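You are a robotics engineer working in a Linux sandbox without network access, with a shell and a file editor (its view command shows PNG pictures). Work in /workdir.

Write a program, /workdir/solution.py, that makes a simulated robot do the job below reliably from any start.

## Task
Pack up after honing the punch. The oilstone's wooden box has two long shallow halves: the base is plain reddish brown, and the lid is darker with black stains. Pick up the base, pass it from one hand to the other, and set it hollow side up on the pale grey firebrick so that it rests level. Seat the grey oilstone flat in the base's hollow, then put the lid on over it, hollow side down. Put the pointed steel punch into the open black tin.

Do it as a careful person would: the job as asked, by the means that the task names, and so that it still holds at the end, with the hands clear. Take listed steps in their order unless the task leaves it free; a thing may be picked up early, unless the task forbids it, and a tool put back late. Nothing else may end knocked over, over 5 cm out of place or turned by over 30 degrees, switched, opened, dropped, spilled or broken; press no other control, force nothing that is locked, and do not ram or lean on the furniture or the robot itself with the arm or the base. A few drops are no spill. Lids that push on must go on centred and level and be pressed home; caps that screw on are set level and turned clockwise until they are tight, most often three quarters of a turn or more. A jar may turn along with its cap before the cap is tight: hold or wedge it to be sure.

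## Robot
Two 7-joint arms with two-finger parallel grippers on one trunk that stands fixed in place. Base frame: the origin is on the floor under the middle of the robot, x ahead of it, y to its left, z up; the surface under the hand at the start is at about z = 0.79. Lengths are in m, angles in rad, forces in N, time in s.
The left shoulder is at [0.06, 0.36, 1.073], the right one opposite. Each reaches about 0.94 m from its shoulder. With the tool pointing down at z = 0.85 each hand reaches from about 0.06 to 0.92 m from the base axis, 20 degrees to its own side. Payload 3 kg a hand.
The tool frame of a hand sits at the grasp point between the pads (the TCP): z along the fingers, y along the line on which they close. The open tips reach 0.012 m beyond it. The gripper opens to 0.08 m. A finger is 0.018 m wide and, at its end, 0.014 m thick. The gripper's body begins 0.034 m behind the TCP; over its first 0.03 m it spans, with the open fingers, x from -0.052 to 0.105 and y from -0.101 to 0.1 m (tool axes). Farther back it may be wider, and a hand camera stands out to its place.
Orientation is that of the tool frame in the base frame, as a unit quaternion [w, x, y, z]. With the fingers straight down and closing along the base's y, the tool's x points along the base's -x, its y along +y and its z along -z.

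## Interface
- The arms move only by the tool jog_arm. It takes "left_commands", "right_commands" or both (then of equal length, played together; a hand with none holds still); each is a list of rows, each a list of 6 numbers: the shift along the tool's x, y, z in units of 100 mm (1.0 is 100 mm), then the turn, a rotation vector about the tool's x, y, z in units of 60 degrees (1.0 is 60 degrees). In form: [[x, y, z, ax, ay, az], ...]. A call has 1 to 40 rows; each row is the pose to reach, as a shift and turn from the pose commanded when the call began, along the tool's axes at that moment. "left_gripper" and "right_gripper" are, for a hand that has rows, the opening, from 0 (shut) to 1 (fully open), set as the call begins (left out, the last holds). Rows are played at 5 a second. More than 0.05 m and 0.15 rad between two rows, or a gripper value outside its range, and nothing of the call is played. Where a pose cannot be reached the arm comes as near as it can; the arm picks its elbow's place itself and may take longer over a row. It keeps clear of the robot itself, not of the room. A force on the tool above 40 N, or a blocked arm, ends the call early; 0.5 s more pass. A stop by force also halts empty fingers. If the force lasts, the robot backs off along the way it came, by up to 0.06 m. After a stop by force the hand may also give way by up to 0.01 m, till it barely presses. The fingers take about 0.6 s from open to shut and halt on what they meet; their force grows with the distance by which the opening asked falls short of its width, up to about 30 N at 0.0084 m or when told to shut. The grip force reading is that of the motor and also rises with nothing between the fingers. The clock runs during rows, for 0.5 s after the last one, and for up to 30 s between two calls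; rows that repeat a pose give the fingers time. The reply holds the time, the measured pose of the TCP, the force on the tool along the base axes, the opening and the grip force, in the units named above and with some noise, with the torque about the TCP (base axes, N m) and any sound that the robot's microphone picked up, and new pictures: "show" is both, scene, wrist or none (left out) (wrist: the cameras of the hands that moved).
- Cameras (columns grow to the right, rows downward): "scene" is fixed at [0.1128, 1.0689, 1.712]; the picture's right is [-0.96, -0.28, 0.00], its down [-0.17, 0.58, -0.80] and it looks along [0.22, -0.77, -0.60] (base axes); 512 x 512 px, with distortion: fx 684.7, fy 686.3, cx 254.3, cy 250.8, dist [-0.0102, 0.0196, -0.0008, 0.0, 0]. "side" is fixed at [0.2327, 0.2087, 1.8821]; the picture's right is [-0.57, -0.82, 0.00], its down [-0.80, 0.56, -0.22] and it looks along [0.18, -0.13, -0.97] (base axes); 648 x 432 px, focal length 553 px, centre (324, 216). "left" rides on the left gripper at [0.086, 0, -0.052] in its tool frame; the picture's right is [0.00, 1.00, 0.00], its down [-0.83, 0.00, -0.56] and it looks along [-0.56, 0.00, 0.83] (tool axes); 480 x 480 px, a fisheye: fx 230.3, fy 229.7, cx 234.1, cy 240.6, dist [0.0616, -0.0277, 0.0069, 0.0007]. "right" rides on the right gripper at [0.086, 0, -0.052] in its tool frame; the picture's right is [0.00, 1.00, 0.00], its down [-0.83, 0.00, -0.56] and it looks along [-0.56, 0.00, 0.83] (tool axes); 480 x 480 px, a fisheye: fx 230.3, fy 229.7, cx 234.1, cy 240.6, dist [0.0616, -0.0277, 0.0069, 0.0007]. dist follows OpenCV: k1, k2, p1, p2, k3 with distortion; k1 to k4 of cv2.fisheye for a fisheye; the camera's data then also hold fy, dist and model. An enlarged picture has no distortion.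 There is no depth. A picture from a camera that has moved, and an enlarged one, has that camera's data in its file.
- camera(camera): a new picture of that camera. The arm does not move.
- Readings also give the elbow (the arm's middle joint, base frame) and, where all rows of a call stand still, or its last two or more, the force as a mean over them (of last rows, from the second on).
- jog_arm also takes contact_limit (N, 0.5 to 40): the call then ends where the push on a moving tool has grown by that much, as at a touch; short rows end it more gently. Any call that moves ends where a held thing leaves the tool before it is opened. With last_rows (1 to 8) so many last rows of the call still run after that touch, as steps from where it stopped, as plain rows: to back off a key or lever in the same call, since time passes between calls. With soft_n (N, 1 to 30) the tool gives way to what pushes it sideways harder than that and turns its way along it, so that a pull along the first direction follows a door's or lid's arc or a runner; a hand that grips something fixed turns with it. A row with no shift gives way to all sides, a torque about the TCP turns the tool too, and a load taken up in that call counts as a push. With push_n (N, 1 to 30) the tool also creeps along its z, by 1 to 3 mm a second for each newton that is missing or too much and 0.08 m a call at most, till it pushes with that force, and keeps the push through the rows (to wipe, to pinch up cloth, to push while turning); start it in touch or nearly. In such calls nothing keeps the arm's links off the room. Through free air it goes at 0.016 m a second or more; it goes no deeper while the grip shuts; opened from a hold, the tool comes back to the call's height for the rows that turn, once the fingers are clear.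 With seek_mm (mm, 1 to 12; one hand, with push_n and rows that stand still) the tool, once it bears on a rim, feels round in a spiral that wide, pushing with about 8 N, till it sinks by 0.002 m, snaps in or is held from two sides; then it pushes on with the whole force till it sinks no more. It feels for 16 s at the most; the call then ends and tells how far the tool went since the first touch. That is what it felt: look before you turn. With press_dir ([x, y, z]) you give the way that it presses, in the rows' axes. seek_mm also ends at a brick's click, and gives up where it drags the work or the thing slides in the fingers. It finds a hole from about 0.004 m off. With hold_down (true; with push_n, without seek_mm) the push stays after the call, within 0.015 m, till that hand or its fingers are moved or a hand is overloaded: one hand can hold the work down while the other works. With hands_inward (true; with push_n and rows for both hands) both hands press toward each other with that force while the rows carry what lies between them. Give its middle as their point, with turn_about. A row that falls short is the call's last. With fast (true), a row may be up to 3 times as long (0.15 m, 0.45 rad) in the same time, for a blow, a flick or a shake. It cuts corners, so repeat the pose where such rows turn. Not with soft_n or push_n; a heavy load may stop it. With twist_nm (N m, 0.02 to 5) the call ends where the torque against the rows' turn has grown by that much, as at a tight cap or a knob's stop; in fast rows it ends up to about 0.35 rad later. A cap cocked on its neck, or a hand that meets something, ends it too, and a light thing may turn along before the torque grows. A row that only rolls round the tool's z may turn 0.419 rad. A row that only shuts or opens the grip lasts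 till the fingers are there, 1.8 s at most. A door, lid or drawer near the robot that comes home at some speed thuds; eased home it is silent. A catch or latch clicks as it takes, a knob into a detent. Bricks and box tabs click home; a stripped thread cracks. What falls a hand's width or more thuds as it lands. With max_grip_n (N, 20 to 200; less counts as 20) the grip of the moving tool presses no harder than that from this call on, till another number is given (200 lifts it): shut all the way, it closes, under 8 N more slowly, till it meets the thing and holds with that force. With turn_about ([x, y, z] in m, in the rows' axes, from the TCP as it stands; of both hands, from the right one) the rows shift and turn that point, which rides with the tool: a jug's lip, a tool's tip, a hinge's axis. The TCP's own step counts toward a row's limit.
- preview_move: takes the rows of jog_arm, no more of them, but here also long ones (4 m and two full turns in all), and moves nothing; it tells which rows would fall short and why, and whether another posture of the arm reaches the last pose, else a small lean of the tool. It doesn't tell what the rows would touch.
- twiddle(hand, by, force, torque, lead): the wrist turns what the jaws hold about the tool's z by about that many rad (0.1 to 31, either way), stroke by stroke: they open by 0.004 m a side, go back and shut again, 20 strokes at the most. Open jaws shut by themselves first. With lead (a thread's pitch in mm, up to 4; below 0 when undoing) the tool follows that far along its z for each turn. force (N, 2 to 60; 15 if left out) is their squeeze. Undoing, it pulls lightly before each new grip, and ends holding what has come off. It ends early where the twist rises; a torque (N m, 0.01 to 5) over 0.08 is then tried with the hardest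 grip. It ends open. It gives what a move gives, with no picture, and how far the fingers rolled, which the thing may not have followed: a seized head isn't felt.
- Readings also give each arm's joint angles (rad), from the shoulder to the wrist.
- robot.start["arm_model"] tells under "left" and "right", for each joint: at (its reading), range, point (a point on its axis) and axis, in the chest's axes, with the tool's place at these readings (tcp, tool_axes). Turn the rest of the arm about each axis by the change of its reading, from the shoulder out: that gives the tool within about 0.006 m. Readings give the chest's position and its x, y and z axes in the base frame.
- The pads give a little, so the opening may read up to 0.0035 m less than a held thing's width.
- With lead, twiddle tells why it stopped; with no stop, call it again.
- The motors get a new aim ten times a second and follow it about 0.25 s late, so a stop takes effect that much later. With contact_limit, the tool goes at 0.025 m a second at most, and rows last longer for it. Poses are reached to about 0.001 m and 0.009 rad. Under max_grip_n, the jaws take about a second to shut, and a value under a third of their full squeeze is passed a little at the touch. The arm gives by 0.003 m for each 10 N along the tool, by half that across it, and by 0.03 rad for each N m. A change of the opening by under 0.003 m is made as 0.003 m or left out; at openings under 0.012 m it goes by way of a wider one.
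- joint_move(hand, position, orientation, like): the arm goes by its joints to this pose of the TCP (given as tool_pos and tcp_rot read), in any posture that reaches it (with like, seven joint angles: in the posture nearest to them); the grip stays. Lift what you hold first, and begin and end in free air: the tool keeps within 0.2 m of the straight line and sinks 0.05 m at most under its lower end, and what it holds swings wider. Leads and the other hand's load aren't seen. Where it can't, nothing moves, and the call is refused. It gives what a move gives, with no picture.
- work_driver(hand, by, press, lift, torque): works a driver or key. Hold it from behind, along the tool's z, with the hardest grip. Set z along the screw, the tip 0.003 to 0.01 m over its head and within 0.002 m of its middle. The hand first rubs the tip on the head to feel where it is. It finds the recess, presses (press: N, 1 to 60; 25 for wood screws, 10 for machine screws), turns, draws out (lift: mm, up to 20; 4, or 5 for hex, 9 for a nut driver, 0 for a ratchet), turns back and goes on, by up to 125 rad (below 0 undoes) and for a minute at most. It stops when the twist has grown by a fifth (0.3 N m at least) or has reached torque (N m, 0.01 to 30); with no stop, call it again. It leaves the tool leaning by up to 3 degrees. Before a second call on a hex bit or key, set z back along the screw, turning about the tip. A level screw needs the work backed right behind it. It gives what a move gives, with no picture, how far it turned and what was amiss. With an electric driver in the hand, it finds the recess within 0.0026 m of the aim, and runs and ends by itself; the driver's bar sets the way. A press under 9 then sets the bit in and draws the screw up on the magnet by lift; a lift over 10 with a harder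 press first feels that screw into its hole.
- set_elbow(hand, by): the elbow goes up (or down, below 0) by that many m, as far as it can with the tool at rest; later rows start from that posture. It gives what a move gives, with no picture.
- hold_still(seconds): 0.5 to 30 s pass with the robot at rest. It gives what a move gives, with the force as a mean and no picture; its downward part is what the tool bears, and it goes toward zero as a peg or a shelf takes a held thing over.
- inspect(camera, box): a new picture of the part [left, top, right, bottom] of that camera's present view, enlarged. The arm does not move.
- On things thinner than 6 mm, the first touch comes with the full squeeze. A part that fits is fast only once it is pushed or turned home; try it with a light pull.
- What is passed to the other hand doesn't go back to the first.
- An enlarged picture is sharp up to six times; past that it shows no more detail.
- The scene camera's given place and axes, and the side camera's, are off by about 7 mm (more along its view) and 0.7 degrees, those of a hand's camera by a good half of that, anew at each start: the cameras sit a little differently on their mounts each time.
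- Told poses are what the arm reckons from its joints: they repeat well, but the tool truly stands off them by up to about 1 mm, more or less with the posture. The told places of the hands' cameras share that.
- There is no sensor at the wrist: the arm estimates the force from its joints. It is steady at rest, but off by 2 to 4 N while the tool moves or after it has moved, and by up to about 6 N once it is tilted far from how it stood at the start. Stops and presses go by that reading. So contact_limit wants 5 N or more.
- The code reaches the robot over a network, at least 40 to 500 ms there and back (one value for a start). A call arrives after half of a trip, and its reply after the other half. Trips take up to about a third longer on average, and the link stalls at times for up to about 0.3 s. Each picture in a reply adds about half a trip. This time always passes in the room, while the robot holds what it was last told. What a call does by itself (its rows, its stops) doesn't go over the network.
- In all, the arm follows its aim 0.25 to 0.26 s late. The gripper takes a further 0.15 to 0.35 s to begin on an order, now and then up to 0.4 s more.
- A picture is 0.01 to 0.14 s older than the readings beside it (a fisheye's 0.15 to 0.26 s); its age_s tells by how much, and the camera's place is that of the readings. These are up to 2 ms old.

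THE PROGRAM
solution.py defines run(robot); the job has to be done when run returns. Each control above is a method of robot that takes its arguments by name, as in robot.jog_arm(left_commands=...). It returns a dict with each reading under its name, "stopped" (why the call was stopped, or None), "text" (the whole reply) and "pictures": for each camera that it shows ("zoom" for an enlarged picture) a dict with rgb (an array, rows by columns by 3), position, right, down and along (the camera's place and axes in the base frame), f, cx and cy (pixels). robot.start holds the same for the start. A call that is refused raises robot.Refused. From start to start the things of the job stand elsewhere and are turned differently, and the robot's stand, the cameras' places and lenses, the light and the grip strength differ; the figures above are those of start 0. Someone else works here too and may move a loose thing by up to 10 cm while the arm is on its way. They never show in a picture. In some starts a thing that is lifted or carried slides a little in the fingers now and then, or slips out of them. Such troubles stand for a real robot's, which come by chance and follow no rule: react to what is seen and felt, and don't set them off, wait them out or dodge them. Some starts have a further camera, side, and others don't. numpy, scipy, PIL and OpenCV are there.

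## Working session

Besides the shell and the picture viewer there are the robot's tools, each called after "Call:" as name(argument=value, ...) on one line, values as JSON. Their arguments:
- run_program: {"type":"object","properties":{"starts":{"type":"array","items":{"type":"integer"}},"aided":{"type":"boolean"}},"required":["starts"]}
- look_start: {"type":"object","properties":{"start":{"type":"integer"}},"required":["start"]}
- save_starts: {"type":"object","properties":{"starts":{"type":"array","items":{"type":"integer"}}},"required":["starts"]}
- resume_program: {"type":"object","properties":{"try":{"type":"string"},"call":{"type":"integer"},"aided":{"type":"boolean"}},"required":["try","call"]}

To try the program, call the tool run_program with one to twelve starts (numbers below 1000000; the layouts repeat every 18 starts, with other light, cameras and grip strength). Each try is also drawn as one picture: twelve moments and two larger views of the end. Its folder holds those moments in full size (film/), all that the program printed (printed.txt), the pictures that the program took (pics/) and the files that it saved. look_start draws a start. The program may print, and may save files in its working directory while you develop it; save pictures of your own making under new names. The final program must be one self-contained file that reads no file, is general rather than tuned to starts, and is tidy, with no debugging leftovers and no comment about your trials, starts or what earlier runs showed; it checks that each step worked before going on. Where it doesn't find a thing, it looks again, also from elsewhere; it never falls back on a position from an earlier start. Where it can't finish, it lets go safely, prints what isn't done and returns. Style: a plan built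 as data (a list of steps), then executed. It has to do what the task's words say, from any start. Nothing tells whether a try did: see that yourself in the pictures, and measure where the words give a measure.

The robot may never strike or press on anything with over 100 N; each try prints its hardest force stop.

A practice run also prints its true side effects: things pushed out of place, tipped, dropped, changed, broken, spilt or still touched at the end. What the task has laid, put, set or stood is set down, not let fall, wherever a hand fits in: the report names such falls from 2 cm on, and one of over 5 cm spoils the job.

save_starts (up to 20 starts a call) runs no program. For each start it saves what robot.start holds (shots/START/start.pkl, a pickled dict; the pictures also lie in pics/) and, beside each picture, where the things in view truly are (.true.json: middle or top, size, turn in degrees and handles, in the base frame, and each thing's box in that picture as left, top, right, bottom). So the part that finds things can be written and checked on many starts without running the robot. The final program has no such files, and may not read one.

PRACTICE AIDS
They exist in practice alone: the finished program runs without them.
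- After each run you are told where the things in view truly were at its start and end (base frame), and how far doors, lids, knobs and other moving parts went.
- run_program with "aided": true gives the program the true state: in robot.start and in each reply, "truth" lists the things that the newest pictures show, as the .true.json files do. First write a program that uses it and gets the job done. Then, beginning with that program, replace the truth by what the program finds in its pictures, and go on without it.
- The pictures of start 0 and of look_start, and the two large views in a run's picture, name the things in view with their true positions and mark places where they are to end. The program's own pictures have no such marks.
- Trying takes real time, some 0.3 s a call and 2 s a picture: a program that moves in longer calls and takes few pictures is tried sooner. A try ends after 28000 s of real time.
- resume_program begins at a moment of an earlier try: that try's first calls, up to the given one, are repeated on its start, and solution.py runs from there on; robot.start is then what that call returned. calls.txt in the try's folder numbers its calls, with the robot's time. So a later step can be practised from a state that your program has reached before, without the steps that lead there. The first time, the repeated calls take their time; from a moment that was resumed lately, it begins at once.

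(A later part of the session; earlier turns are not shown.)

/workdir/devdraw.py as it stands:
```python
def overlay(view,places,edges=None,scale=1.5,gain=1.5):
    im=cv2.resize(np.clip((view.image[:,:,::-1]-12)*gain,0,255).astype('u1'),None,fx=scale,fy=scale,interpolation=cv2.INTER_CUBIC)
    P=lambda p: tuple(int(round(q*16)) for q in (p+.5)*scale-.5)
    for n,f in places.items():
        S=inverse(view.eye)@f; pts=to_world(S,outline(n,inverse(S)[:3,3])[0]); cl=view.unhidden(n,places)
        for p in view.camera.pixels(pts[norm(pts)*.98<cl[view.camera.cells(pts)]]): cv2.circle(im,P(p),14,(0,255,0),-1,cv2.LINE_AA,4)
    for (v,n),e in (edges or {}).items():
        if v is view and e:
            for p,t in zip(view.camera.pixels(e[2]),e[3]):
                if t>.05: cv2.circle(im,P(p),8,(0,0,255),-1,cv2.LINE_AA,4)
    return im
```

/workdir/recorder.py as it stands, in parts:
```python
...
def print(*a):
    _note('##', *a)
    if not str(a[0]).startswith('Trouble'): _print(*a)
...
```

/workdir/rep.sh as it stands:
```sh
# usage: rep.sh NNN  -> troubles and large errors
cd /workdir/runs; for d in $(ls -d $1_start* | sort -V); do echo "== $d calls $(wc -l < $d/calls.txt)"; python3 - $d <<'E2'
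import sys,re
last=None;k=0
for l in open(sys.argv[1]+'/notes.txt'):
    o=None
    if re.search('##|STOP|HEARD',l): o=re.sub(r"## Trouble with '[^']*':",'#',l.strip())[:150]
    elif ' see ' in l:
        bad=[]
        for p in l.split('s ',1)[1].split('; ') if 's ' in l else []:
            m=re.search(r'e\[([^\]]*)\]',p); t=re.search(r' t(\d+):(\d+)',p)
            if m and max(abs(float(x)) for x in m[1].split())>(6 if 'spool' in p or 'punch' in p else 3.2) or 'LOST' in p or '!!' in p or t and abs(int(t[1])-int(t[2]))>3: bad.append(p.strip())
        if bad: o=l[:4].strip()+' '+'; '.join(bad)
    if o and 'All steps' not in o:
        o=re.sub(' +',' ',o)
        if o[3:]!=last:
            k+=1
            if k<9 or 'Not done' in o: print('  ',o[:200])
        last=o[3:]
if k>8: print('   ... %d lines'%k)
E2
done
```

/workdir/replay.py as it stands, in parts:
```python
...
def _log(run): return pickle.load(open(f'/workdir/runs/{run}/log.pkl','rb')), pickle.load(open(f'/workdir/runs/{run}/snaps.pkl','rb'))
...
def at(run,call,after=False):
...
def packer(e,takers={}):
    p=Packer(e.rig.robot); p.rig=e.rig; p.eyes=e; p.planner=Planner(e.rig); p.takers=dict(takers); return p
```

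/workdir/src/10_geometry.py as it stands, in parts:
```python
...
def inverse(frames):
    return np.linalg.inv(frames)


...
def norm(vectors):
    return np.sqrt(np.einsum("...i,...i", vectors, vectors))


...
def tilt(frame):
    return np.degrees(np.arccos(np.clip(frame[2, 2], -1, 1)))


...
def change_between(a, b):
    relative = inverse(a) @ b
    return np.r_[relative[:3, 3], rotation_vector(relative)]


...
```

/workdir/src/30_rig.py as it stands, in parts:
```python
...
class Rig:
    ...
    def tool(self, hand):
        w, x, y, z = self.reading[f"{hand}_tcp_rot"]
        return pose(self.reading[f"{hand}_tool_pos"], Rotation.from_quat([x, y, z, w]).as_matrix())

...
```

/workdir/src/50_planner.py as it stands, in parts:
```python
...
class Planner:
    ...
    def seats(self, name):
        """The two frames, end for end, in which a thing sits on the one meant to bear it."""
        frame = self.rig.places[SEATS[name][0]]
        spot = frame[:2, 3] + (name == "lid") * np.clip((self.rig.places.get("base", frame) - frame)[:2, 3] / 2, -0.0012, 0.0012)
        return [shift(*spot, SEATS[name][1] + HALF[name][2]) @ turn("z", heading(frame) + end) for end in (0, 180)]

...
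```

```bash
cd /workdir; ls; wc -l src/*.py; sh rep.sh 011; grep streak runs/011_*/notes.txt
```

```text
build.sh
build_truth.sh
dev.py
devdraw.py
ed.py
fitcol.py
logs.py
mont.py
pics
recorder.py
rep.sh
replay.py
restudy.py
runs
shots
solution.py
src
start0
stock.py
truth_eyes.py
v
  105 src/10_geometry.py
  168 src/15_shapes.py
   86 src/20_arm.py
  141 src/30_rig.py
  279 src/40_views.py
  322 src/45_eyes.py
  347 src/50_planner.py
  351 src/60_job.py
 1799 total
== 011_start111 calls 137
   26 base* d1.0/3.7 e[ 5.6 -9.9 -31.9] t3:20 f30
   29 base* d1.2/2.1 e[ 5.3 -7.7 -31.6] t2:20 f46
   33 base* d0.4/1.0 e[ 5.2 -2.5 -12.2] t3:9 f49
   44 base* d0.9/0.1 e[0.4 1.2 1.9] t0:6 f50
   47 base* d1.3/0.3 e[-0.4 -1.1 1.1] t0:6 f61
== 011_start112 calls 146
   11 punch LOST f0
== 011_start115 calls 133
== 011_start117 calls 141
   11 punch NEW e[-6.1 2.2 0.3] y180 f75
== 011_start119 calls 133
== 011_start120 calls 134
== 011_start123 calls 227
   21 STOP stopped in row 8 (left hand): the held thing left the tool; the commanded pose is now the
   21 # the base slipped out of the fingers.
   156 # the stone does not sink onto its seat.
== 011_start125 calls 146
runs/011_start111/notes.txt:135 streak 0.681
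runs/011_start112/notes.txt:144 streak 1.146
runs/011_start115/notes.txt:131 streak 0.515
runs/011_start117/notes.txt:139 streak 1.534
runs/011_start119/notes.txt:131 streak 1.334
runs/011_start120/notes.txt:132 streak 1.085
runs/011_start123/notes.txt:225 streak 1.658
runs/011_start125/notes.txt:144 streak 0.953
```

```bash
cd /workdir; cat src/60_job.py
```

```text
# ---------------------------------------------------------------- the skills

# Where the hands look from, in the table's frame: x, y towards the hand's side, z, yaw, lean.
VIEWPOINTS = ([(-0.04, 0.23, 0.31, 80, 20), (-0.05, 0.2, 0.29, -45, 15)],
              [(-0.12, 0.17, 0.33, 0, 5), (0.03, 0.3, 0.27, -70, 10)],
              [(0.05, 0.17, 0.26, 0, 20), (-0.15, 0.28, 0.26, -30, 20)])
SEAT_PLAY = {"base": 0.025, "stone": 0.005, "lid": 0.006}
PROBES = ((0, 0), (0, 0), (0.002, 0), (-0.002, 0), (0, 0.002), (0, -0.002))


class Packer:
    """The skills that the plan calls on, and the checks that tell which of its steps are done."""

    def __init__(self, robot):
        self.rig = Rig(robot)
        self.planner = Planner(self.rig)
        self.eyes = Eyes(self.rig)
        self.viewpoints = itertools.cycle(VIEWPOINTS)
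        self.takers = {}
        self.stowed = False

    def travel(self, hand, goal, posture=None, **options):
        rig = self.rig
        if posture is None:
            posture = rig.arms[hand].postures([goal])[0][0]
        for _ in range(2):
            rig.follow(hand, self.planner.way(hand, goal, posture), **options)
            off, angle = difference(rig.tool(hand), goal)
            if off < 0.01 and angle < 0.05:
                return
        raise NoWay(f"the {hand} arm does not get to its pose")

    def park(self, hand):
        """Take an empty hand out of the way, to where it overlooks the table."""
        goal = pointing_down((0.36, 0.42 * SIDE[hand], 1.12), -55 * SIDE[hand], -15)
        if hand not in self.rig.holds and difference(self.rig.tool(hand), goal)[0] > 0.03:
            self.travel(hand, goal)

    def stand_by(self, hand, name):
        """Bring a free hand to where it sees what the other one holds, if it can get there."""
        cost, goal, posture = self.planner.lookout(hand, self.rig.places[name])
        if np.isfinite(cost):
            with contextlib.suppress(NoWay):
                self.travel(hand, goal, posture, **{f"{hand}_gripper": 1.0})

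    def tour(self):
        """Views of the table from the next set of viewpoints, by the hands that are free."""
        rig, views = self.rig, []
        for (x, y, z, yaw, lean), hand in itertools.product(next(self.viewpoints), HANDS):
            if hand not in rig.holds:
                spot = to_world(rig.places["table"], np.array([[x, y * SIDE[hand], z]]))[0]
                with contextlib.suppress(NoWay):
                    self.travel(hand, pointing_down(spot, yaw * SIDE[hand], lean), **{f"{hand}_gripper": 1.0})
                views.append(self.eyes.view(hand))
        return views

    def survey(self, table):
        """Find the table, then the things on it."""
        rig, eyes, views = self.rig, self.eyes, []
        for x, lean in ((0.46, 12), (0.4, -10), (0.42, 30)):
            goals = {hand: pointing_down((x, 0.19 * SIDE[hand], 1.17), 0, lean) for hand in HANDS}
            rig.play({hand: paced([rig.tool(hand), goals[hand]], 0.042, 0.135) for hand in HANDS})
            views += [eyes.view(hand) for hand in HANDS]
            eyes.balance(views)
            eyes.find(views, table, 0.0)
            if table in rig.places:
                eyes.take_stock(views + self.tour())
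                return

    def locate(self, *names):
        """Look from one set of viewpoints after another for those of the things whose place is unknown."""
        for _ in VIEWPOINTS:
            missing = [name for name in names if name not in self.rig.places]
            if missing:
                self.eyes.study(self.tour(), missing)
        for name in names:
            if name not in self.rig.places:
                raise Trouble(f"the {name} is nowhere to be seen")

    def needs_pass(self, name):
        return name in SEATS and name not in self.takers and (name == "base" or tilt(self.rig.places[name]) > 50)

    def sequel(self, name):
        """What a grasp on the thing costs in the step that follows."""
        planner = self.planner
        if name == "punch":
            return lambda hand, grasp: planner.stowing(hand, inverse(grasp.frame))[0]
        if self.needs_pass(name):
            takings = functools.cache(lambda hand: planner.takings(hand, name))
            return lambda hand, grasp: planner.matches(takings(OTHER[hand]), grasp.frame, grasp.opening).min(initial=np.inf)
        return lambda hand, grasp: planner.seating(hand, name, inverse(grasp.frame), grasp.opening)[0]

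    def hands_for(self, name):
        """The hands that may pick a thing up, each with a surcharge."""
        if name in self.takers:
            return {self.takers[name]: 0.0}
        if name in ("stone", "lid"):
            return {hand: 8.0 * (hand != self.takers.get("base")) for hand in HANDS}
        aside = self.rig.places[name][1, 3] - self.rig.places["table"][1, 3]
        return {hand: (20 if name == "base" else 3) * max(0, -SIDE[hand] * aside) for hand in HANDS}

    def pick_up(self, name):
        rig = self.rig
        for hand in list(rig.holds):
            self.lay_aside(hand)
        self.locate(*bearers(name), *(["tin"] if name == "punch" else []), name)
        if load := rig.load_on(name):
            self.pick_up(load)
            self.lay_aside(rig.holder(load))
            raise Trouble(f"the {load} lay on the {name}")
        for _ in range(4):
            hand, grasp, posture = self.planner.pick(name, self.hands_for(name), self.sequel(name))
            self.park(OTHER[hand])
            if self.reach_round(hand, name, grasp, posture):
                self.close_on(hand, name, grasp)
                rig.follow(hand, self.planner.lift(hand))
                self.eyes.look(HANDS, [name])
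                return
        raise Trouble(f"the fingers do not get round the {name}")

    def reach_round(self, hand, name, grasp, posture):
        """Lower the open fingers round a thing; returns False if it is no longer as it was seen."""
        rig = self.rig
        goal = rig.places[name] @ grasp.frame
        self.travel(hand, shift(z=0.05) @ goal, posture, **{f"{hand}_gripper": grasp.opening / FULL_OPENING})
        for height, play in ((0.022, 0.008), (0.0, 0.004), (None, 0.005)):
            self.eyes.look([hand], [name])
            aimed, goal = goal, rig.places[name] @ grasp.frame
            off, angle = difference(aimed, goal)
            if off > play or angle > 0.12:
                break
            if height is None:
                return True
            if height:
                rig.settle(hand, shift(z=height) @ goal)
            elif not rig.creep(hand, goal):
                break
        rig.move(hand, shift(z=0.04) @ rig.tool(hand))
        return False

    def close_on(self, hand, name, grasp):
        rig = self.rig
        rig.grip(hand, 0.0)
        if abs(rig.opening(hand) - grasp.width + 0.001) > 0.005:
            rig.grip(hand, grasp.opening)
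            rig.move(hand, rig.tool(hand) @ shift(z=-0.03))
            raise Trouble(f"the {hand} hand missed the {name}")
        held = inverse(rig.tool(hand)) @ rig.places[name]
        squaring, _ = Rotation.align_vectors([held[:3, 0] * [1, 0, 1]], [held[:3, 0]])
        held = pose(held[:3, 3] * [1, 0, 1], squaring.as_matrix() @ held[:3, :3])
        rig.holds[hand] = Hold(name, held, rig.opening(hand), held[:3, :3] @ grasp.side[:3, 1])

    def let_go(self, hand, way_out):
        rig = self.rig
        hold = rig.holds.pop(hand)
        rig.grip(hand, release_opening(hold))
        rig.move(hand, way_out)
        self.eyes.gauge.loosen(hold.name, 0.003, 0.05)

    def pass_over(self, name):
        rig = self.rig
        giver = rig.holder(name)
        taker = OTHER[giver]
        frame, grasp, giving, taking = self.planner.meeting(giver)
        self.travel(giver, frame @ inverse(rig.holds[giver].frame), giving)
        self.eyes.look(HANDS, [name])
        self.require_offer(name, frame)
        self.travel(taker, rig.places[name] @ grasp.frame @ shift(z=-STAND_OFF), taking, **{f"{taker}_gripper": 1.0})
        self.eyes.look(HANDS, [name])
        self.require_offer(name, frame)
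        rig.settle(taker, rig.places[name] @ grasp.frame @ shift(z=-0.024))
        self.eyes.look(HANDS, [name])
        if not rig.creep(taker, rig.places[name] @ grasp.frame):
            rig.move(taker, rig.tool(taker) @ shift(z=-STAND_OFF))
            raise Trouble(f"the {taker} hand met something on its way to the {name}")
        self.close_on(taker, name, grasp)
        self.takers[name] = taker
        self.let_go(giver, rig.tool(giver) @ shift(z=-STAND_OFF))
        self.eyes.look(HANDS, [name])

    def require_offer(self, name, frame):
        off, angle = difference(self.rig.places[name], frame)
        if off > 0.03 or angle > 0.35:
            raise Trouble(f"the {name} does not sit in the fingers as was thought")

    def set_down(self, name):
        rig = self.rig
        if rig.holds[rig.holder(name)].frame[2, 2] > -0.3 and name not in self.takers:
            self.pass_over(name)
        hand = rig.holder(name)
        hold = rig.holds[hand]
        self.locate(*bearers(name))
        self.park(OTHER[hand])
        cost, goal, posture = self.planner.seating(hand, name, hold.frame, release_opening(hold))
        if not np.isfinite(cost):
            self.lay_aside(hand)
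            raise Trouble(f"the {hand} hand cannot bring the {name} to its seat")
        self.travel(hand, shift(z=0.04) @ goal, posture)
        self.stand_by(OTHER[hand], name)
        watched = [name, "base"] if name == "stone" else [name]
        for probe in PROBES:
            for height in (0.02, 0.014):
                self.eyes.look(HANDS, watched)
                aimed, goal = goal, min((seat @ shift(*probe) @ inverse(hold.frame) for seat in self.planner.seats(name)),
                                        key=lambda tool: difference(tool, goal)[1])
                if difference(aimed, goal)[0] > 0.025:
                    raise Trouble(f"the {name}'s seat has moved")
                rig.settle(hand, shift(z=height) @ goal)
            rig.feel(hand, shift(z=-0.005) @ goal, 7)
            self.eyes.look([hand], watched)
            if self.is_seated(name):
                self.let_go(hand, shift(z=0.06) @ rig.tool(hand))
                self.eyes.look(HANDS, watched)
                return
            rig.move(hand, shift(z=0.02) @ rig.tool(hand))
        raise Trouble(f"the {name} does not sink onto its seat")

    def stow(self, name):
        rig = self.rig
        hand = rig.holder(name)
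        self.locate("tin")
        self.park(OTHER[hand])
        for _ in range(4):
            held, tin = rig.holds[hand].frame, rig.places["tin"]
            cost, goal, posture = self.planner.stowing(hand, held)
            if not np.isfinite(cost):
                self.lay_aside(hand)
                raise Trouble(f"the {hand} hand cannot bring the {name} into the tin")
            self.travel(hand, shift(z=0.105) @ goal, posture)
            self.stand_by(OTHER[hand], name)
            self.eyes.look(HANDS, [name, "tin"])
            if max(difference(held, rig.holds[hand].frame)[0], difference(tin, rig.places["tin"])[0]) < 0.005:
                break
        if not rig.creep(hand, shift(z=0.006) @ goal) and lowest(name, rig.places[name]) > TABLE_TOP + 0.02:
            rig.move(hand, shift(z=0.11) @ goal)
            raise Trouble(f"the {name} met something on its way into the tin")
        rig.feel(hand, shift(z=-0.008) @ goal, 5)
        self.let_go(hand, shift(z=0.07) @ rig.tool(hand))
        del rig.places[name]
        self.stowed = self.peer_into_tin(hand)
        if not self.stowed:
            self.clear_hands()
            self.eyes.find(self.tour(), name, 0.65)
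            self.stowed = name not in rig.places

    def peer_into_tin(self, hand):
        """Whether a look from straight above shows something in the tin."""
        cost, goal, posture = self.planner.overlook(hand, self.rig.places["tin"][:3, 3])
        if np.isfinite(cost):
            with contextlib.suppress(NoWay):
                self.travel(hand, goal, posture)
        view = self.eyes.view(hand)
        self.eyes.study([view], ["tin"])
        self.locate("tin")
        return view.streak_in_tin(self.rig.places["tin"]) > 0.3

    def lay_aside(self, hand):
        """Set what a hand holds down on a free part of the table, or else on what lies below it."""
        rig = self.rig
        cost, goal, posture = self.planner.shelving(hand)
        if np.isfinite(cost):
            with contextlib.suppress(NoWay):
                self.travel(hand, shift(z=0.03) @ goal, posture)
        name = rig.holds[hand].name
        rig.feel(hand, shift(z=TABLE_TOP - 0.005 - lowest(name, rig.places[name])) @ rig.tool(hand), 7)
        self.let_go(hand, shift(z=0.06) @ rig.tool(hand))

    def clear_hands(self):
        for hand in HANDS:
            with contextlib.suppress(Trouble, self.rig.robot.Refused):
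                self.park(hand)

    def recover(self, name):
        """After a trouble, bring the empty hands clear and look at everything again."""
        self.clear_hands()
        if name != "table" and not self.rig.holder(name) and self.eyes.fits.get(name, 0) < 0.7:
            self.rig.places.pop(name, None)
        if self.is_known("table") and len(self.rig.holds) < 2:
            with contextlib.suppress(Trouble, self.rig.robot.Refused):
                self.eyes.study(self.tour(), [name for name in THINGS if not (name == "punch" and self.stowed)])

    def finish(self):
        for hand in list(self.rig.holds):
            with contextlib.suppress(Trouble, self.rig.robot.Refused):
                self.lay_aside(hand)
        self.clear_hands()

    def is_known(self, name):
        return name in self.rig.places

    def is_taken(self, name):
        return self.rig.holder(name) is not None or self.is_home(name)

    def is_passed(self, name):
        return name in self.takers

    def is_seated(self, name):
        frame = self.rig.places[name]
        off = min((change_between(seat, frame) for seat in self.planner.seats(name)), key=lambda change: norm(change[3:]))
        return norm(off[:2]) < SEAT_PLAY[name] and abs(off[2]) < 0.0035 and abs(off[3]) < 0.08 and abs(off[4]) < 0.03

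    def is_home(self, name):
        if name == "punch":
            return self.stowed
        return (self.is_known(name) and self.is_known(SEATS[name][0]) and not self.rig.holder(name)
                and not self.needs_pass(name) and self.is_seated(name))


# ---------------------------------------------------------------- the plan

@dataclass(frozen=True)
class Step:
    text: str
    thing: str
    skill: object
    check: object


PLAN = [
    Step("look over the table", "table", Packer.survey, Packer.is_known),
    Step("pick up the base", "base", Packer.pick_up, Packer.is_taken),
    Step("pass the base to the other hand", "base", Packer.pass_over, Packer.is_passed),
    Step("set the base hollow side up on the firebrick", "base", Packer.set_down, Packer.is_home),
    Step("pick up the oilstone", "stone", Packer.pick_up, Packer.is_taken),
    Step("seat the oilstone in the base", "stone", Packer.set_down, Packer.is_home),
    Step("pick up the lid", "lid", Packer.pick_up, Packer.is_taken),
    Step("put the lid on over the oilstone", "lid", Packer.set_down, Packer.is_home),
    Step("pick up the punch", "punch", Packer.pick_up, Packer.is_taken),
    Step("put the punch into the tin", "punch", Packer.stow, Packer.is_home),
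]
TRIES_A_STEP = 6


def run(robot):
    """Always do the first step whose check fails, so that a mishap leads back to the step that mends it."""
    packer, failures = Packer(robot), collections.Counter()
    while undone := [step for step in PLAN if not step.check(packer, step.thing)]:
        step = undone[0]
        if failures[step] == TRIES_A_STEP:
            break
        try:
            step.skill(packer, step.thing)
            if not step.check(packer, step.thing):
                raise Trouble("it does not look done")
        except (Trouble, robot.Refused) as trouble:
            print(f"Trouble with '{step.text}': {trouble}.")
            failures[step] += 1
            packer.recover(step.thing)
    packer.finish()
    undone = [step.text for step in PLAN if not step.check(packer, step.thing)]
    print("Not done: " + "; ".join(undone) + "." if undone else "All steps are done.")
```

```bash
cd /workdir; cat runs/011_start123/notes.txt | awk '$1>=140 && $1<=185' | cut -c1-170; cat runs/011_start123/printed.txt
```

```text
143 feel True [ 0.7 -0.6  8.9] [1.0, 0.1, -1.6]
144 see r 0.3s base d0.3/0.0 e[-0.4  0.7  0.1] t0:0 f97; stone* d0.2/0.3 e[-1.2  1.7  0.7] t0:1 f98
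147 see lr 1.4s base d0.1/0.1 e[-0.6  0.7  0. ] t0:0 f89; stone* d0.2/0.2 e[-1.2  0.9 -0.3] t0:1 f87
152 see lr 0.6s base d0.4/0.0 e[-0.9  0.9  0. ] t0:0 f91; stone* d0.2/0.2 e[-1.3  1.1  0. ] t0:2 f94
154 feel True [ 0.1 -0.4 14.3] [-0.6, -0.8, -1.1]
155 see r 0.3s base d0.1/0.0 e[-0.8  0.9  0. ] t0:0 f100; stone* d0.0/0.3 e[-1.3  1.2 -0.7] t0:1 f97
156 ## Trouble with 'seat the oilstone in the base': the stone does not sink onto its seat.
160 see ll 2.8s brick d0.6/0.1 e[-0.5  0.3  0. ] f93; base d0.6/0.3 e[-0.3  0.7  0. ] t0:0 f84; lid d0.2/0.0 e[-0.6  0.5 -0.3] t0:0 f88; stone* d0.4/0.7 e[-1.4  1.2  0.4]
165 see lr 1.3s base d0.4/0.2 e[-0.5  0.3  0. ] t0:0 f89; stone* d0.4/0.5 e[-0.8  1.8  0.3] t0:1 f85
170 see lr 0.4s base d0.4/0.1 e[-0.6  0.7  0.1] t0:0 f90; stone* d0.5/0.3 e[-0.5  1.4 -0. ] t0:1 f94
172 feel True [0.2 0.  8.3] [1.3, -0.5, -1.1]
173 see r 0.2s base d0.1/0.0 e[-0.7  0.7  0. ] t0:0 f99; stone* d0.1/0.1 e[-0.5  0.7  0.4] t0:1 f99
177 see lr 0.3s base d0.0/0.0 e[ 0.3 -0.3  0. ] t0:0 f99; stone d3.1/0.2 e[-0.9  0.9 -0.7] t0:0 f93
177 PICK lid 1s right [-0.015 12.     0.     0.     0.     0.   ]
180 see r 0.2s lid d0.5/0.0 e[-0.1  0.5 -0.3] t0:0 f94
182 see r 0.2s lid d0.3/0.0 e[ 0.2  0.3 -0.3] t0:0 f93
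183 feel False [-0.3  0.1  0.2] [0.3, -1.6, 2.1]
184 see r 0.2s lid d0.2/0.1 e[ 0.3  0.5 -0.3] t0:0 f99
All steps are done.
real 1208 cpu 117
```

```bash
cd /workdir; cat runs/011_start123/notes.txt | awk '$1>=80 && $1<=143' | cut -c1-170; cat recorder.py | head -120
```

```text
 80 feel False [-0.6 -0.3 -0.4] [0.3, 1.3, 2.0]
 81 see r 0.2s stone d0.3/0.0 e[-0.6  0.9 -0. ] t0:0 f98
 85 see lr 0.3s stone* d1.3/0.4 e[-1.4  1.2  0.3] t0:0 f89
 89 see lr 1.5s base d0.4/0.1 e[-0.7  0.6  0.1] t0:0 f91; stone* d4.7/0.7 e[-2.6 -1.6  0.2] t1:0 f84
 94 see lr 1.4s base d0.6/0.1 e[-0.7  1.2  0. ] t0:0 f90; stone* d4.0/0.8 e[-0.5  1.4  0.3] t1:1 f92
 98 feel True [ 0.6 -0.5  9.4] [0.5, 0.1, -1.3]
 99 see r 0.3s base d0.1/0.0 e[-0.7  1.2  0.1] t0:0 f98; stone* d0.1/0.4 e[-1.1  1.8  0.5] t0:1 f97
102 see lr 0.6s base d0.2/0.0 e[-0.8  1.1  0. ] t0:0 f90; stone* d0.3/0.1 e[-0.8  0.8  0.2] t0:1 f92
105 see lr 0.6s base d0.0/0.0 e[-0.9  1.1  0. ] t0:0 f91; stone* d0.1/0.1 e[-1.1  1.6 -0.1] t0:1 f95
107 feel True [ 0.3 -0.2  8.8] [0.5, 0.2, -1.7]
108 see r 0.3s base d0.2/0.0 e[-0.8  1.2  0.1] t0:0 f98; stone* d0.2/0.3 e[-0.5  1.  -0. ] t0:1 f98
111 see lr 0.6s base d0.1/0.0 e[-0.7  1.2  0. ] t0:0 f90; stone* d0.2/0.2 e[-0.8  1.3  0.4] t0:1 f91
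116 see lr 0.6s base d0.2/0.0 e[-0.9  1.2  0. ] t0:0 f91; stone* d0.0/0.3 e[-0.3  1.7  0. ] t1:1 f96
119 feel True [0.  0.1 8.7] [1.0, -0.3, -2.5]
120 see r 0.3s base d0.2/0.0 e[-0.8  1.3  0.1] t0:0 f98; stone* d0.2/0.3 e[-0.7  1.8 -0.1] t0:1 f98
123 see lr 0.6s base d0.1/0.0 e[-0.9  1.4  0. ] t0:0 f90; stone* d0.3/0.2 e[-1.2  1.2 -0.4] t0:1 f90
126 see lr 0.6s base d0.2/0.0 e[-0.9  1.2  0. ] t0:0 f89; stone* d0.3/0.2 e[-0.9  1.6 -0.1] t0:1 f95
130 feel True [-0.1 -0.4 10.3] [-0.2, 0.7, -3.2]
131 see r 0.4s base d0.6/0.1 e[-0.4  0.8  0.1] t0:0 f98; stone* d0.5/1.8 e[-1.5  1.2 -0.3] t2:3 f98
134 see lr 1.6s base d0.1/0.0 e[-0.5  0.9  0. ] t0:0 f89; stone* d0.5/0.5 e[-0.5  1.3  0.6] t2:3 f88
139 see lr 1.3s base d0.1/0.0 e[-0.4  1.   0. ] t0:0 f87; stone* d0.5/0.4 e[-0.9  1.3 -0.2] t0:1 f92
143 feel True [ 0.7 -0.6  8.9] [1.0, 0.1, -1.6]


# ---- dev recorder
import pickle as _pickle, time as _time, traceback as _tb, copy as _copy
_run = run
_NOTES = []; _SNAPS = []
def _note(*a):
    _NOTES.append('%3d ' % (len(_REC.log) - 1) + ' '.join(str(np.round(x, 3)) if isinstance(x, (np.ndarray, float)) else str(x) for x in a))
class _Rec:
    def __init__(s, robot):
        s._r = robot; s.start = robot.start; s.Refused = robot.Refused; s.log = [('start', {}, robot.start)]
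    def __getattr__(s, name):
        f = getattr(s._r, name)
        def call(**kw):
            r = f(**kw); s.log.append((name, dict(kw), r))
            if r.get('stopped') and 'as much as was asked' not in r['stopped']: _note('STOP', r['stopped'][:90])
            if r.get('heard'): _note('HEARD', r['heard'])
            return r
        return call
def _wrap(cls, name, after=None, before=None):
    f = getattr(cls, name)
    def g(self, *a, **k):
        t = _time.process_time(); b = before(self, *a) if before else None
        r = f(self, *a, **k)
        if after: after(self, r, b, _time.process_time() - t, *a)
        return r
    setattr(cls, name, g)
def _snap(e, views, names=THINGS):
    s = dict(i=[v.index for v in views], names=list(names), places=_copy.deepcopy(e.rig.places), holds={h: (o.name, o.frame.copy(), o.width, o.across) for h, o in e.rig.holds.items()},
             spread=e.gauge.spread.copy(), cams={h: (c.mount.copy(), c.table_colour) for h, c in e.cameras.items()}, cert=dict(e.certainty))
    _SNAPS.append(s); return s
def _studied(e, r, s, t, views, names=THINGS):
    P = e.rig.places; s['after'] = _copy.deepcopy(P); T = {}
    for v in views: T.update({NAMES[x['name']]: x for x in _REC.log[v.index][2].get('truth', []) if 'centre' in x and x['name'] in NAMES})
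    out = []
    for n in THINGS:
        a, b = s['places'].get(n), P.get(n); d = None if a is None or b is None else difference(a, b)
        if n in names or (a is None) != (b is None) or d and d[0] > .003:
            o = n + ('*' if e.rig.holder(n) else '') + ('' if n in names else '!!') + (' LOST' if b is None else ' NEW' if a is None else ' d%.1f/%.1f' % (d[0] * 1e3, np.degrees(d[1])))
            if b is not None and n in T: o += ' e%s' % np.round((b[:3, 3] - T[n]['centre']) * 1e3, 1) + (' t%.0f:%d' % (tilt(b), T[n]['tilt']) if n in SEATS else ' y%.0f' % ((heading(b) - T[n]['yaw'] + 180) % 360 - 180) if n == 'punch' else '')
            out.append(o + ' f%.0f' % (100 * e.fits.get(n, 0)))
    _note('see', ''.join(v.hand[0] for v in views), '%.1fs' % t, '; '.join(out))
_wrap(Eyes, 'view', lambda e, v, b, t, h: setattr(v, 'index', len(_REC.log) - 1))
_wrap(Eyes, 'study', _studied, _snap); _wrap(Eyes, 'take_stock', _studied, _snap)
_wrap(Planner, 'pick', lambda p, r, b, t, n, *a: _note('PICK', n, '%.0fs' % t, r[0], r[1].style.round(3)))
_wrap(Planner, 'meeting', lambda p, r, b, t, *a: _note('MEET %.0fs' % t, r[0][:3, [0, 2, 3]].T.round(2).ravel(), r[1].style[:2]))
_wrap(Rig, 'feel', lambda g, r, b, t, h, goal, lim: _note('feel', r, np.round((g.tool(h) - goal)[:3, 3] * 1e3, 1), g.reading[h + '_contact_force']))
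_wrap(View, 'streak_in_tin', lambda v, r, b, t, *a: _note('streak', float(r)))
_print = print
def print(*a):
    _note('##', *a)
    if not str(a[0]).startswith('Trouble'): _print(*a)
def run(robot):
    global _REC
    _REC = rec = _Rec(robot); t = _time.time(); c = _time.process_time()
    np.set_printoptions(suppress=True, linewidth=200)
    try:
        _run(rec)
    except Exception:
        print(_tb.format_exc()[-1200:])
    finally:
        for n, kw, r in rec.log:
            for p in r.get('pictures', {}).values():
                if hasattr(p['rgb'], 'shape') and p['rgb'].ndim == 3: p['rgb'] = cv2.imencode('.png', p['rgb'])[1].tobytes()
        _pickle.dump(rec.log, open('log.pkl', 'wb')); _pickle.dump(_SNAPS, open('snaps.pkl', 'wb'))
        open('notes.txt', 'w').write('\n'.join(_NOTES) + '\n')
        _print('real %.0f cpu %.0f' % (_time.time() - t, _time.process_time() - c))
```

```bash
cd /workdir; cat src/30_rig.py; cat replay.py
```

```text
# ---------------------------------------------------------------- the robot and what is known of the room

@dataclass
class Hold:
    """A thing in a hand: its frame in the tool's, and the width and, in the tool's axes, the direction gripped."""
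    name: str
    frame: np.ndarray
    width: float
    across: np.ndarray


def paced(path, step, swing):
    """One pose a row along the path, with a gentle start and end."""
    changes = np.array([change_between(a, b) for a, b in zip(path, path[1:])])
    efforts = np.maximum(norm(changes[:, :3]) / step, norm(changes[:, 3:]) / swing) + 1e-6
    count = int(efforts.sum()) + 3
    middles = np.arange(count) + 0.5
    speeds = np.minimum(1, np.minimum(middles, count - middles) / 2)
    places = np.interp(np.cumsum(speeds) / speeds.sum() * efforts.sum(),
                       np.r_[0, np.cumsum(efforts)], np.arange(len(path)))
    legs = np.minimum(places.astype(int), len(changes) - 1)
    return [nudged(path[k], changes[k] * (place - k)) for k, place in zip(legs, places)]


class Rig:
    """The robot's readings and basic moves, with the places of the things and what the hands hold."""

    def __init__(self, robot):
        self.robot = robot
        self.reading = robot.start
        self.arms = {hand: Arm(robot.start, hand) for hand in HANDS}
        self.places = {}
        self.holds = {}

    def tool(self, hand):
        w, x, y, z = self.reading[f"{hand}_tcp_rot"]
        return pose(self.reading[f"{hand}_tool_pos"], Rotation.from_quat([x, y, z, w]).as_matrix())

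    def joints(self, hand):
        return np.array(self.reading[f"{hand}_joint angles"], float)

    def opening(self, hand):
        return round(float(self.reading[f"{hand}_opening"]), 4)

    def holder(self, name):
        return next((hand for hand, hold in self.holds.items() if hold.name == name), None)

    def things(self, without=()):
        return [solid for name in THINGS if name in self.places and name not in without
                for solid in placed(SOLIDS[name], self.places[name])]

    def is_propped(self, name, frame):
        """Whether another thing keeps this one from lying flat on the table there."""
        skin = to_world(shift(z=0.003) @ laid_flat(name, frame), thing_skin(name))
        return distance(self.things((name,)), skin).min() < -0.001

    def is_free(self, name, frame):
        """Whether a thing could be there without sticking in another; the box's parts fit into each other."""
        others = self.things((name, *SEATS) if name in SEATS else (name, *HALVES))
        return distance(others, to_world(frame, thing_skin(name))).min() > -0.004

    def load_on(self, name):
        """A loose thing that lies on top of this one, if there is one."""
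        skin = to_world(shift(z=0.012) @ self.places[name], thing_skin(name))
        for other in {*SEATS, "punch"} & set(self.places):
            frame = self.places[other]
            if (frame[2, 3] > self.places[name][2, 3] + 0.004 and not self.holder(other)
                    and distance(placed(SOLIDS[other], frame), skin).min() < -0.003):
                return other
        return None

    def furniture(self):
        return placed(FURNITURE, self.places["table"])

    def limb(self, hand, tool=None, joints=None):
        """The solids of a hand and its arm, as they stand or in the given pose and posture."""
        tool, joints = (self.tool(hand), self.joints(hand)) if tool is None else (tool, joints)
        middles, radii = self.arms[hand].balls(joints[None])
        return placed(hand_solids(self.opening(hand)), tool) + [
            Solid(pose(middle), np.full(3, radius), "ball") for middle, radius in zip(middles[0], radii)]

    def take_in(self, reply):
        """Adopt a reply's readings, and notice when a held thing has gone."""
        self.reading = reply
        gone = [self.holds.pop(hand).name for hand, hold in list(self.holds.items())
                if self.opening(hand) < hold.width - 0.007]
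        for name in set(gone):
            del self.places[name]
        for hand, hold in self.holds.items():
            self.places[hold.name] = self.tool(hand) @ hold.frame
        if gone:
            raise Trouble(f"the {gone[0]} slipped out of the fingers")
        return reply["stopped"]

    def play(self, rows, **options):
        """Send each hand through its poses, one a row; returns why that was stopped, if it was."""
        count = max(map(len, rows.values()))
        for part in np.array_split(np.arange(count), (count + 39) // 40):
            for hand, poses in rows.items():
                tool = self.tool(hand)
                changes = np.array([change_between(tool, poses[min(k, len(poses) - 1)]) for k in part])
                options[f"{hand}_commands"] = (changes * np.repeat([10, 3 / np.pi], 3)).tolist()
            stopped = self.take_in(self.robot.jog_arm(**options))
            if stopped:
                return stopped
        return None

    def follow(self, hand, legs, **options):
        rows = []
        for leg in legs:
            wary = hand in self.holds or leg[-1][2, 3] < TABLE_TOP + 0.2
            rows += paced(leg, *((0.024, 0.1) if wary else (0.042, 0.135)))
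        stopped = self.play({hand: rows}, **options)
        if stopped:
            raise Trouble(f"the {hand} arm was stopped: {stopped}")

    def move(self, hand, goal, **options):
        self.follow(hand, [[self.tool(hand), goal]], **options)

    def settle(self, hand, goal):
        """Go gently to the goal and work off what the arm stays short of it."""
        for _ in range(3):
            self.move(hand, goal, contact_limit=14)
            off, angle = difference(self.tool(hand), goal)
            if off < 0.0007 and angle < 0.006:
                return
        if off > 0.004 or angle > 0.03:
            raise Trouble(f"the {hand} arm does not reach its pose")

    def feel(self, hand, goal, limit):
        """Creep to the goal; returns whether a touch ended the way."""
        return bool(self.play({hand: paced([self.tool(hand), goal], 0.003, 0.03)}, contact_limit=limit))

    def creep(self, hand, goal):
        """Creep to the goal; returns whether the way was free."""
        return not self.feel(hand, goal, 9) or difference(self.tool(hand), goal)[0] < 0.003

    def grip(self, hand, opening, rows=5):
        self.play({hand: [self.tool(hand)] * rows}, **{f"{hand}_gripper": min(1.0, opening / FULL_OPENING)})


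"""exec(open('replay.py').read()); eyes,views,snap,truth=at('008_start13',228)"""
import sys; sys.path.insert(0,'/workdir')
import pickle,copy,functools,time
from logs import *
exec(source(10,15,20,30,40,45,50,60)); exec(open('/workdir/devdraw.py').read())
np.set_printoptions(suppress=True,linewidth=200,precision=3)
@functools.lru_cache(1)
def _log(run): return pickle.load(open(f'/workdir/runs/{run}/log.pkl','rb')), pickle.load(open(f'/workdir/runs/{run}/snaps.pkl','rb'))
def pic(p):
    return dict(p,rgb=cv2.imdecode(np.frombuffer(p['rgb'],np.uint8),1)) if isinstance(p['rgb'],bytes) else p
class FakeRobot:
    def __init__(s,start): s.start=dict(start,pictures={k:pic(p) for k,p in start['pictures'].items()})
def reading(L,i):
    while 'left_tool_pos' not in L[i][2]: i-=1
    return L[i][2]
def at(run,call,after=False):
    L,S=_log(run); s=next(s for s in S if s['i'][-1]>=call)
    rig=Rig(FakeRobot(L[0][2])); eyes=Eyes(rig)
    rig.places.update(copy.deepcopy(s['after' if after else 'places'])); rig.holds={h:Hold(*(copy.deepcopy(o)+(np.array([0,1.,0]),))[:4]) for h,o in s['holds'].items()}
    eyes.gauge.spread=s['spread'].copy(); eyes.certainty=dict(s['cert'])
    for h,(m,c) in s['cams'].items(): eyes.cameras[h].mount=m.copy(); eyes.cameras[h].table_colour=c
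    views=[]; T={}
    for i in s['i']:
        rig.reading=reading(L,i); h=L[i][1]['camera']
        v=View(rig,h,eyes.cameras[h],pic(L[i][2]['pictures'][h])); v.index=i; views.append(v)
        T.update(truth_frames(L[i][2].get('truth',[])))
    if after:
        for h,o in rig.holds.items(): o.frame=inverse(rig.tool(h))@rig.places[o.name]
    return eyes,views,s,T
def votemap(view,name,places,scale=1.0):
    others={n:f for n,f in places.items() if n!=name}
    v=view.votes(name,others).reshape(240,240); ld=(view.limb_depth<5).reshape(240,240)
    im=np.dstack([ld*120,np.clip(v,0,1)*255,np.clip(-v,0,1)*160]).astype('u1')
    return cv2.resize(im,None,fx=2*scale,fy=2*scale,interpolation=cv2.INTER_NEAREST)
def sheet(ims,cols,name='a'):
    ims=ims+[0*ims[0]]*(-len(ims)%cols)
    cv2.imwrite(f'/workdir/v/{name}.png',np.vstack([np.hstack(ims[k:k+cols]) for k in range(0,len(ims),cols)]))
def err(n,f,T):
    if n not in T: return '?'
    o='%.0f'%(norm((f-T[n])[:3,3])*1e3)
    if n=='punch': return o+'/y%.0f'%abs((heading(f)-heading(T[n])+180)%360-180)
    return o+'/%.0f'%min(abs(tilt(f)-tilt(T[n])),abs(180-tilt(f)-tilt(T[n])))
def packer(e,takers={}):
    p=Packer(e.rig.robot); p.rig=e.rig; p.eyes=e; p.planner=Planner(e.rig); p.takers=dict(takers); return p
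```

```bash
cd /workdir; cat > /tmp/a.py <<'E'
exec(open('replay.py').read())
for run,calls in (('011_start123',(99,108,120,131,144,155,173,177)),):
  for c in calls:
    e,v,s,T=at(run,c,True); p=packer(e)
    f=e.rig.places['stone']
    off=min((change_between(seat,f) for seat in p.planner.seats('stone')),key=lambda ch:norm(ch[3:]))
    L,S=_log(run)
    tr=[x for x in L[s['i'][-1]][2]['truth'] if 'stone' in x['name'] and 'box' not in x['name']]
    h=e.rig.holds.get('right')
    print(c,(off[:3]*1e3).round(1),off[3:].round(3),[(x['centre'],x['tilt']) for x in tr][:1], None if h is None else (inverse(h.frame)[:3,3]*1e3).round(1), tilt(e.rig.tool('right')))
E
python /tmp/a.py; grep -h "feel True" runs/011_*/notes.txt | awk '{print $0}' | head -40; grep PICK runs/011_start123/notes.txt
```

```text
99 [ 0.  -0.7  4.5] [-0.004 -0.003 -0.008] [([0.608, 0.026, 0.873], 1)] [ 0.3  0.3 13.7] 166.11669809357537
108 [-0.1 -0.4  4. ] [-0.002 -0.003  0.001] [([0.607, 0.027, 0.873], 1)] [ 0.4  0.2 13.9] 166.37000843998214
120 [1.9 0.1 3.9] [ 0.002 -0.001 -0.001] [([0.608, 0.028, 0.873], 1)] [ 0.5  0.2 13.9] 166.49462580533677
131 [-1.9 -0.3  5.7] [-0.008  0.031 -0.004] [([0.606, 0.025, 0.875], 3)] [ 0.2  0.2 13.6] 166.0336400888675
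144 [0.3 1.3 3.7] [ 0.003  0.002 -0.003] [([0.606, 0.027, 0.872], 1)] [ 0.1  0.1 13.8] 168.12685357298733
155 [-0.2 -2.3  9.3] [-0.002  0.002 -0.002] [([0.608, 0.025, 0.879], 1)] [ 0.1  0.1 14.2] 168.28484090902856
173 [ 0.1 -0.1  3.4] [0.002 0.001 0.003] [([0.606, 0.027, 0.872], 1)] [ 0.1  0.1 13.9] 168.41232653174174
177 [-0.   0.3  0.3] [-0.    -0.     0.003] [([0.606, 0.027, 0.87], 0)] None 168.3509028807182
 51 feel True [ 0.7 -0.4  7.9] [0.8, -0.9, 2.1]
 80 feel True [ 0.4 -0.3  5.4] [-1.1, -0.3, -1.6]
107 feel True [0.3 0.4 5.1] [0.4, -1.1, 0.6]
 51 feel True [0.6 0.8 5.6] [0.3, 0.3, 0.9]
 82 feel True [0.1 1.  6.3] [0.4, 0.2, -2.9]
109 feel True [0.5 0.3 4.1] [0.3, -0.7, -0.1]
140 feel True [-0.2 -0.3  2.6] [1.6, 0.9, -0.4]
 49 feel True [-0.2  0.8  5.4] [1.3, -1.8, 2.0]
 76 feel True [0.1 0.3 6.1] [0.6, -2.5, -1.1]
104 feel True [-0.4  0.2  5.1] [1.6, -0.6, 1.2]
127 feel True [ 1.  -0.1  9.8] [-1.5, 1.7, 3.4]
 51 feel True [-0.5  0.6  5.9] [0.3, -0.1, -0.6]
 79 feel True [0.1 0.4 6.1] [-0.7, -1.3, -1.9]
108 feel True [-0.   0.6  4.7] [-0.5, -0.8, -0.2]
 48 feel True [-0.5  0.1  5.5] [0.8, 0.7, 0.7]
 75 feel True [0.6 0.5 5.4] [1.2, 0.5, -2.3]
103 feel True [-0.4 -0.2  4.9] [1.3, 1.3, 0.0]
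127 feel True [ 0.6 -0.3  5.4] [0.1, 2.7, 2.2]
 53 feel True [-0.2 -0.2  6. ] [1.0, -1.6, -0.3]
 79 feel True [0.1 0.9 6.3] [0.2, -1.3, -3.9]
104 feel True [ 0.6 -0.2  4.6] [0.5, -0.5, 2.0]
128 feel True [-0.3  0.1  2.2] [-1.0, -1.7, -1.8]
 69 feel True [0.7 0.1 5.5] [0.5, -0.3, 2.1]
 98 feel True [ 0.6 -0.5  9.4] [0.5, 0.1, -1.3]
107 feel True [ 0.3 -0.2  8.8] [0.5, 0.2, -1.7]
119 feel True [0.  0.1 8.7] [1.0, -0.3, -2.5]
130 feel True [-0.1 -0.4 10.3] [-0.2, 0.7, -3.2]
143 feel True [ 0.7 -0.6  8.9] [1.0, 0.1, -1.6]
154 feel True [ 0.1 -0.4 14.3] [-0.6, -0.8, -1.1]
172 feel True [0.2 0.  8.3] [1.3, -0.5, -1.1]
197 feel True [-0.1  0.1  4.6] [0.6, -1.1, 2.1]
 52 feel True [-0.2 -0.2  5.6] [-0.1, -2.8, 0.2]
 82 feel True [-0.2 -0.3  6.1] [-1.2, -2.2, -3.2]
116 feel True [-0.3  0.1  4.7] [-1.2, -1.5, 0.3]
 11 PICK base 1s left [ -0.075 -12.      0.      0.      0.      0.   ]
 30 PICK base 1s left [ 0.096 34.     0.     0.     0.     0.   ]
 74 PICK stone 1s right [ 0. 12. -6.  0.  0.  0.]
177 PICK lid 1s right [-0.015 12.     0.     0.     0.     0.   ]
202 PICK punch 7s left [ 0.022 25.     0.     0.     0.     0.   ]
```

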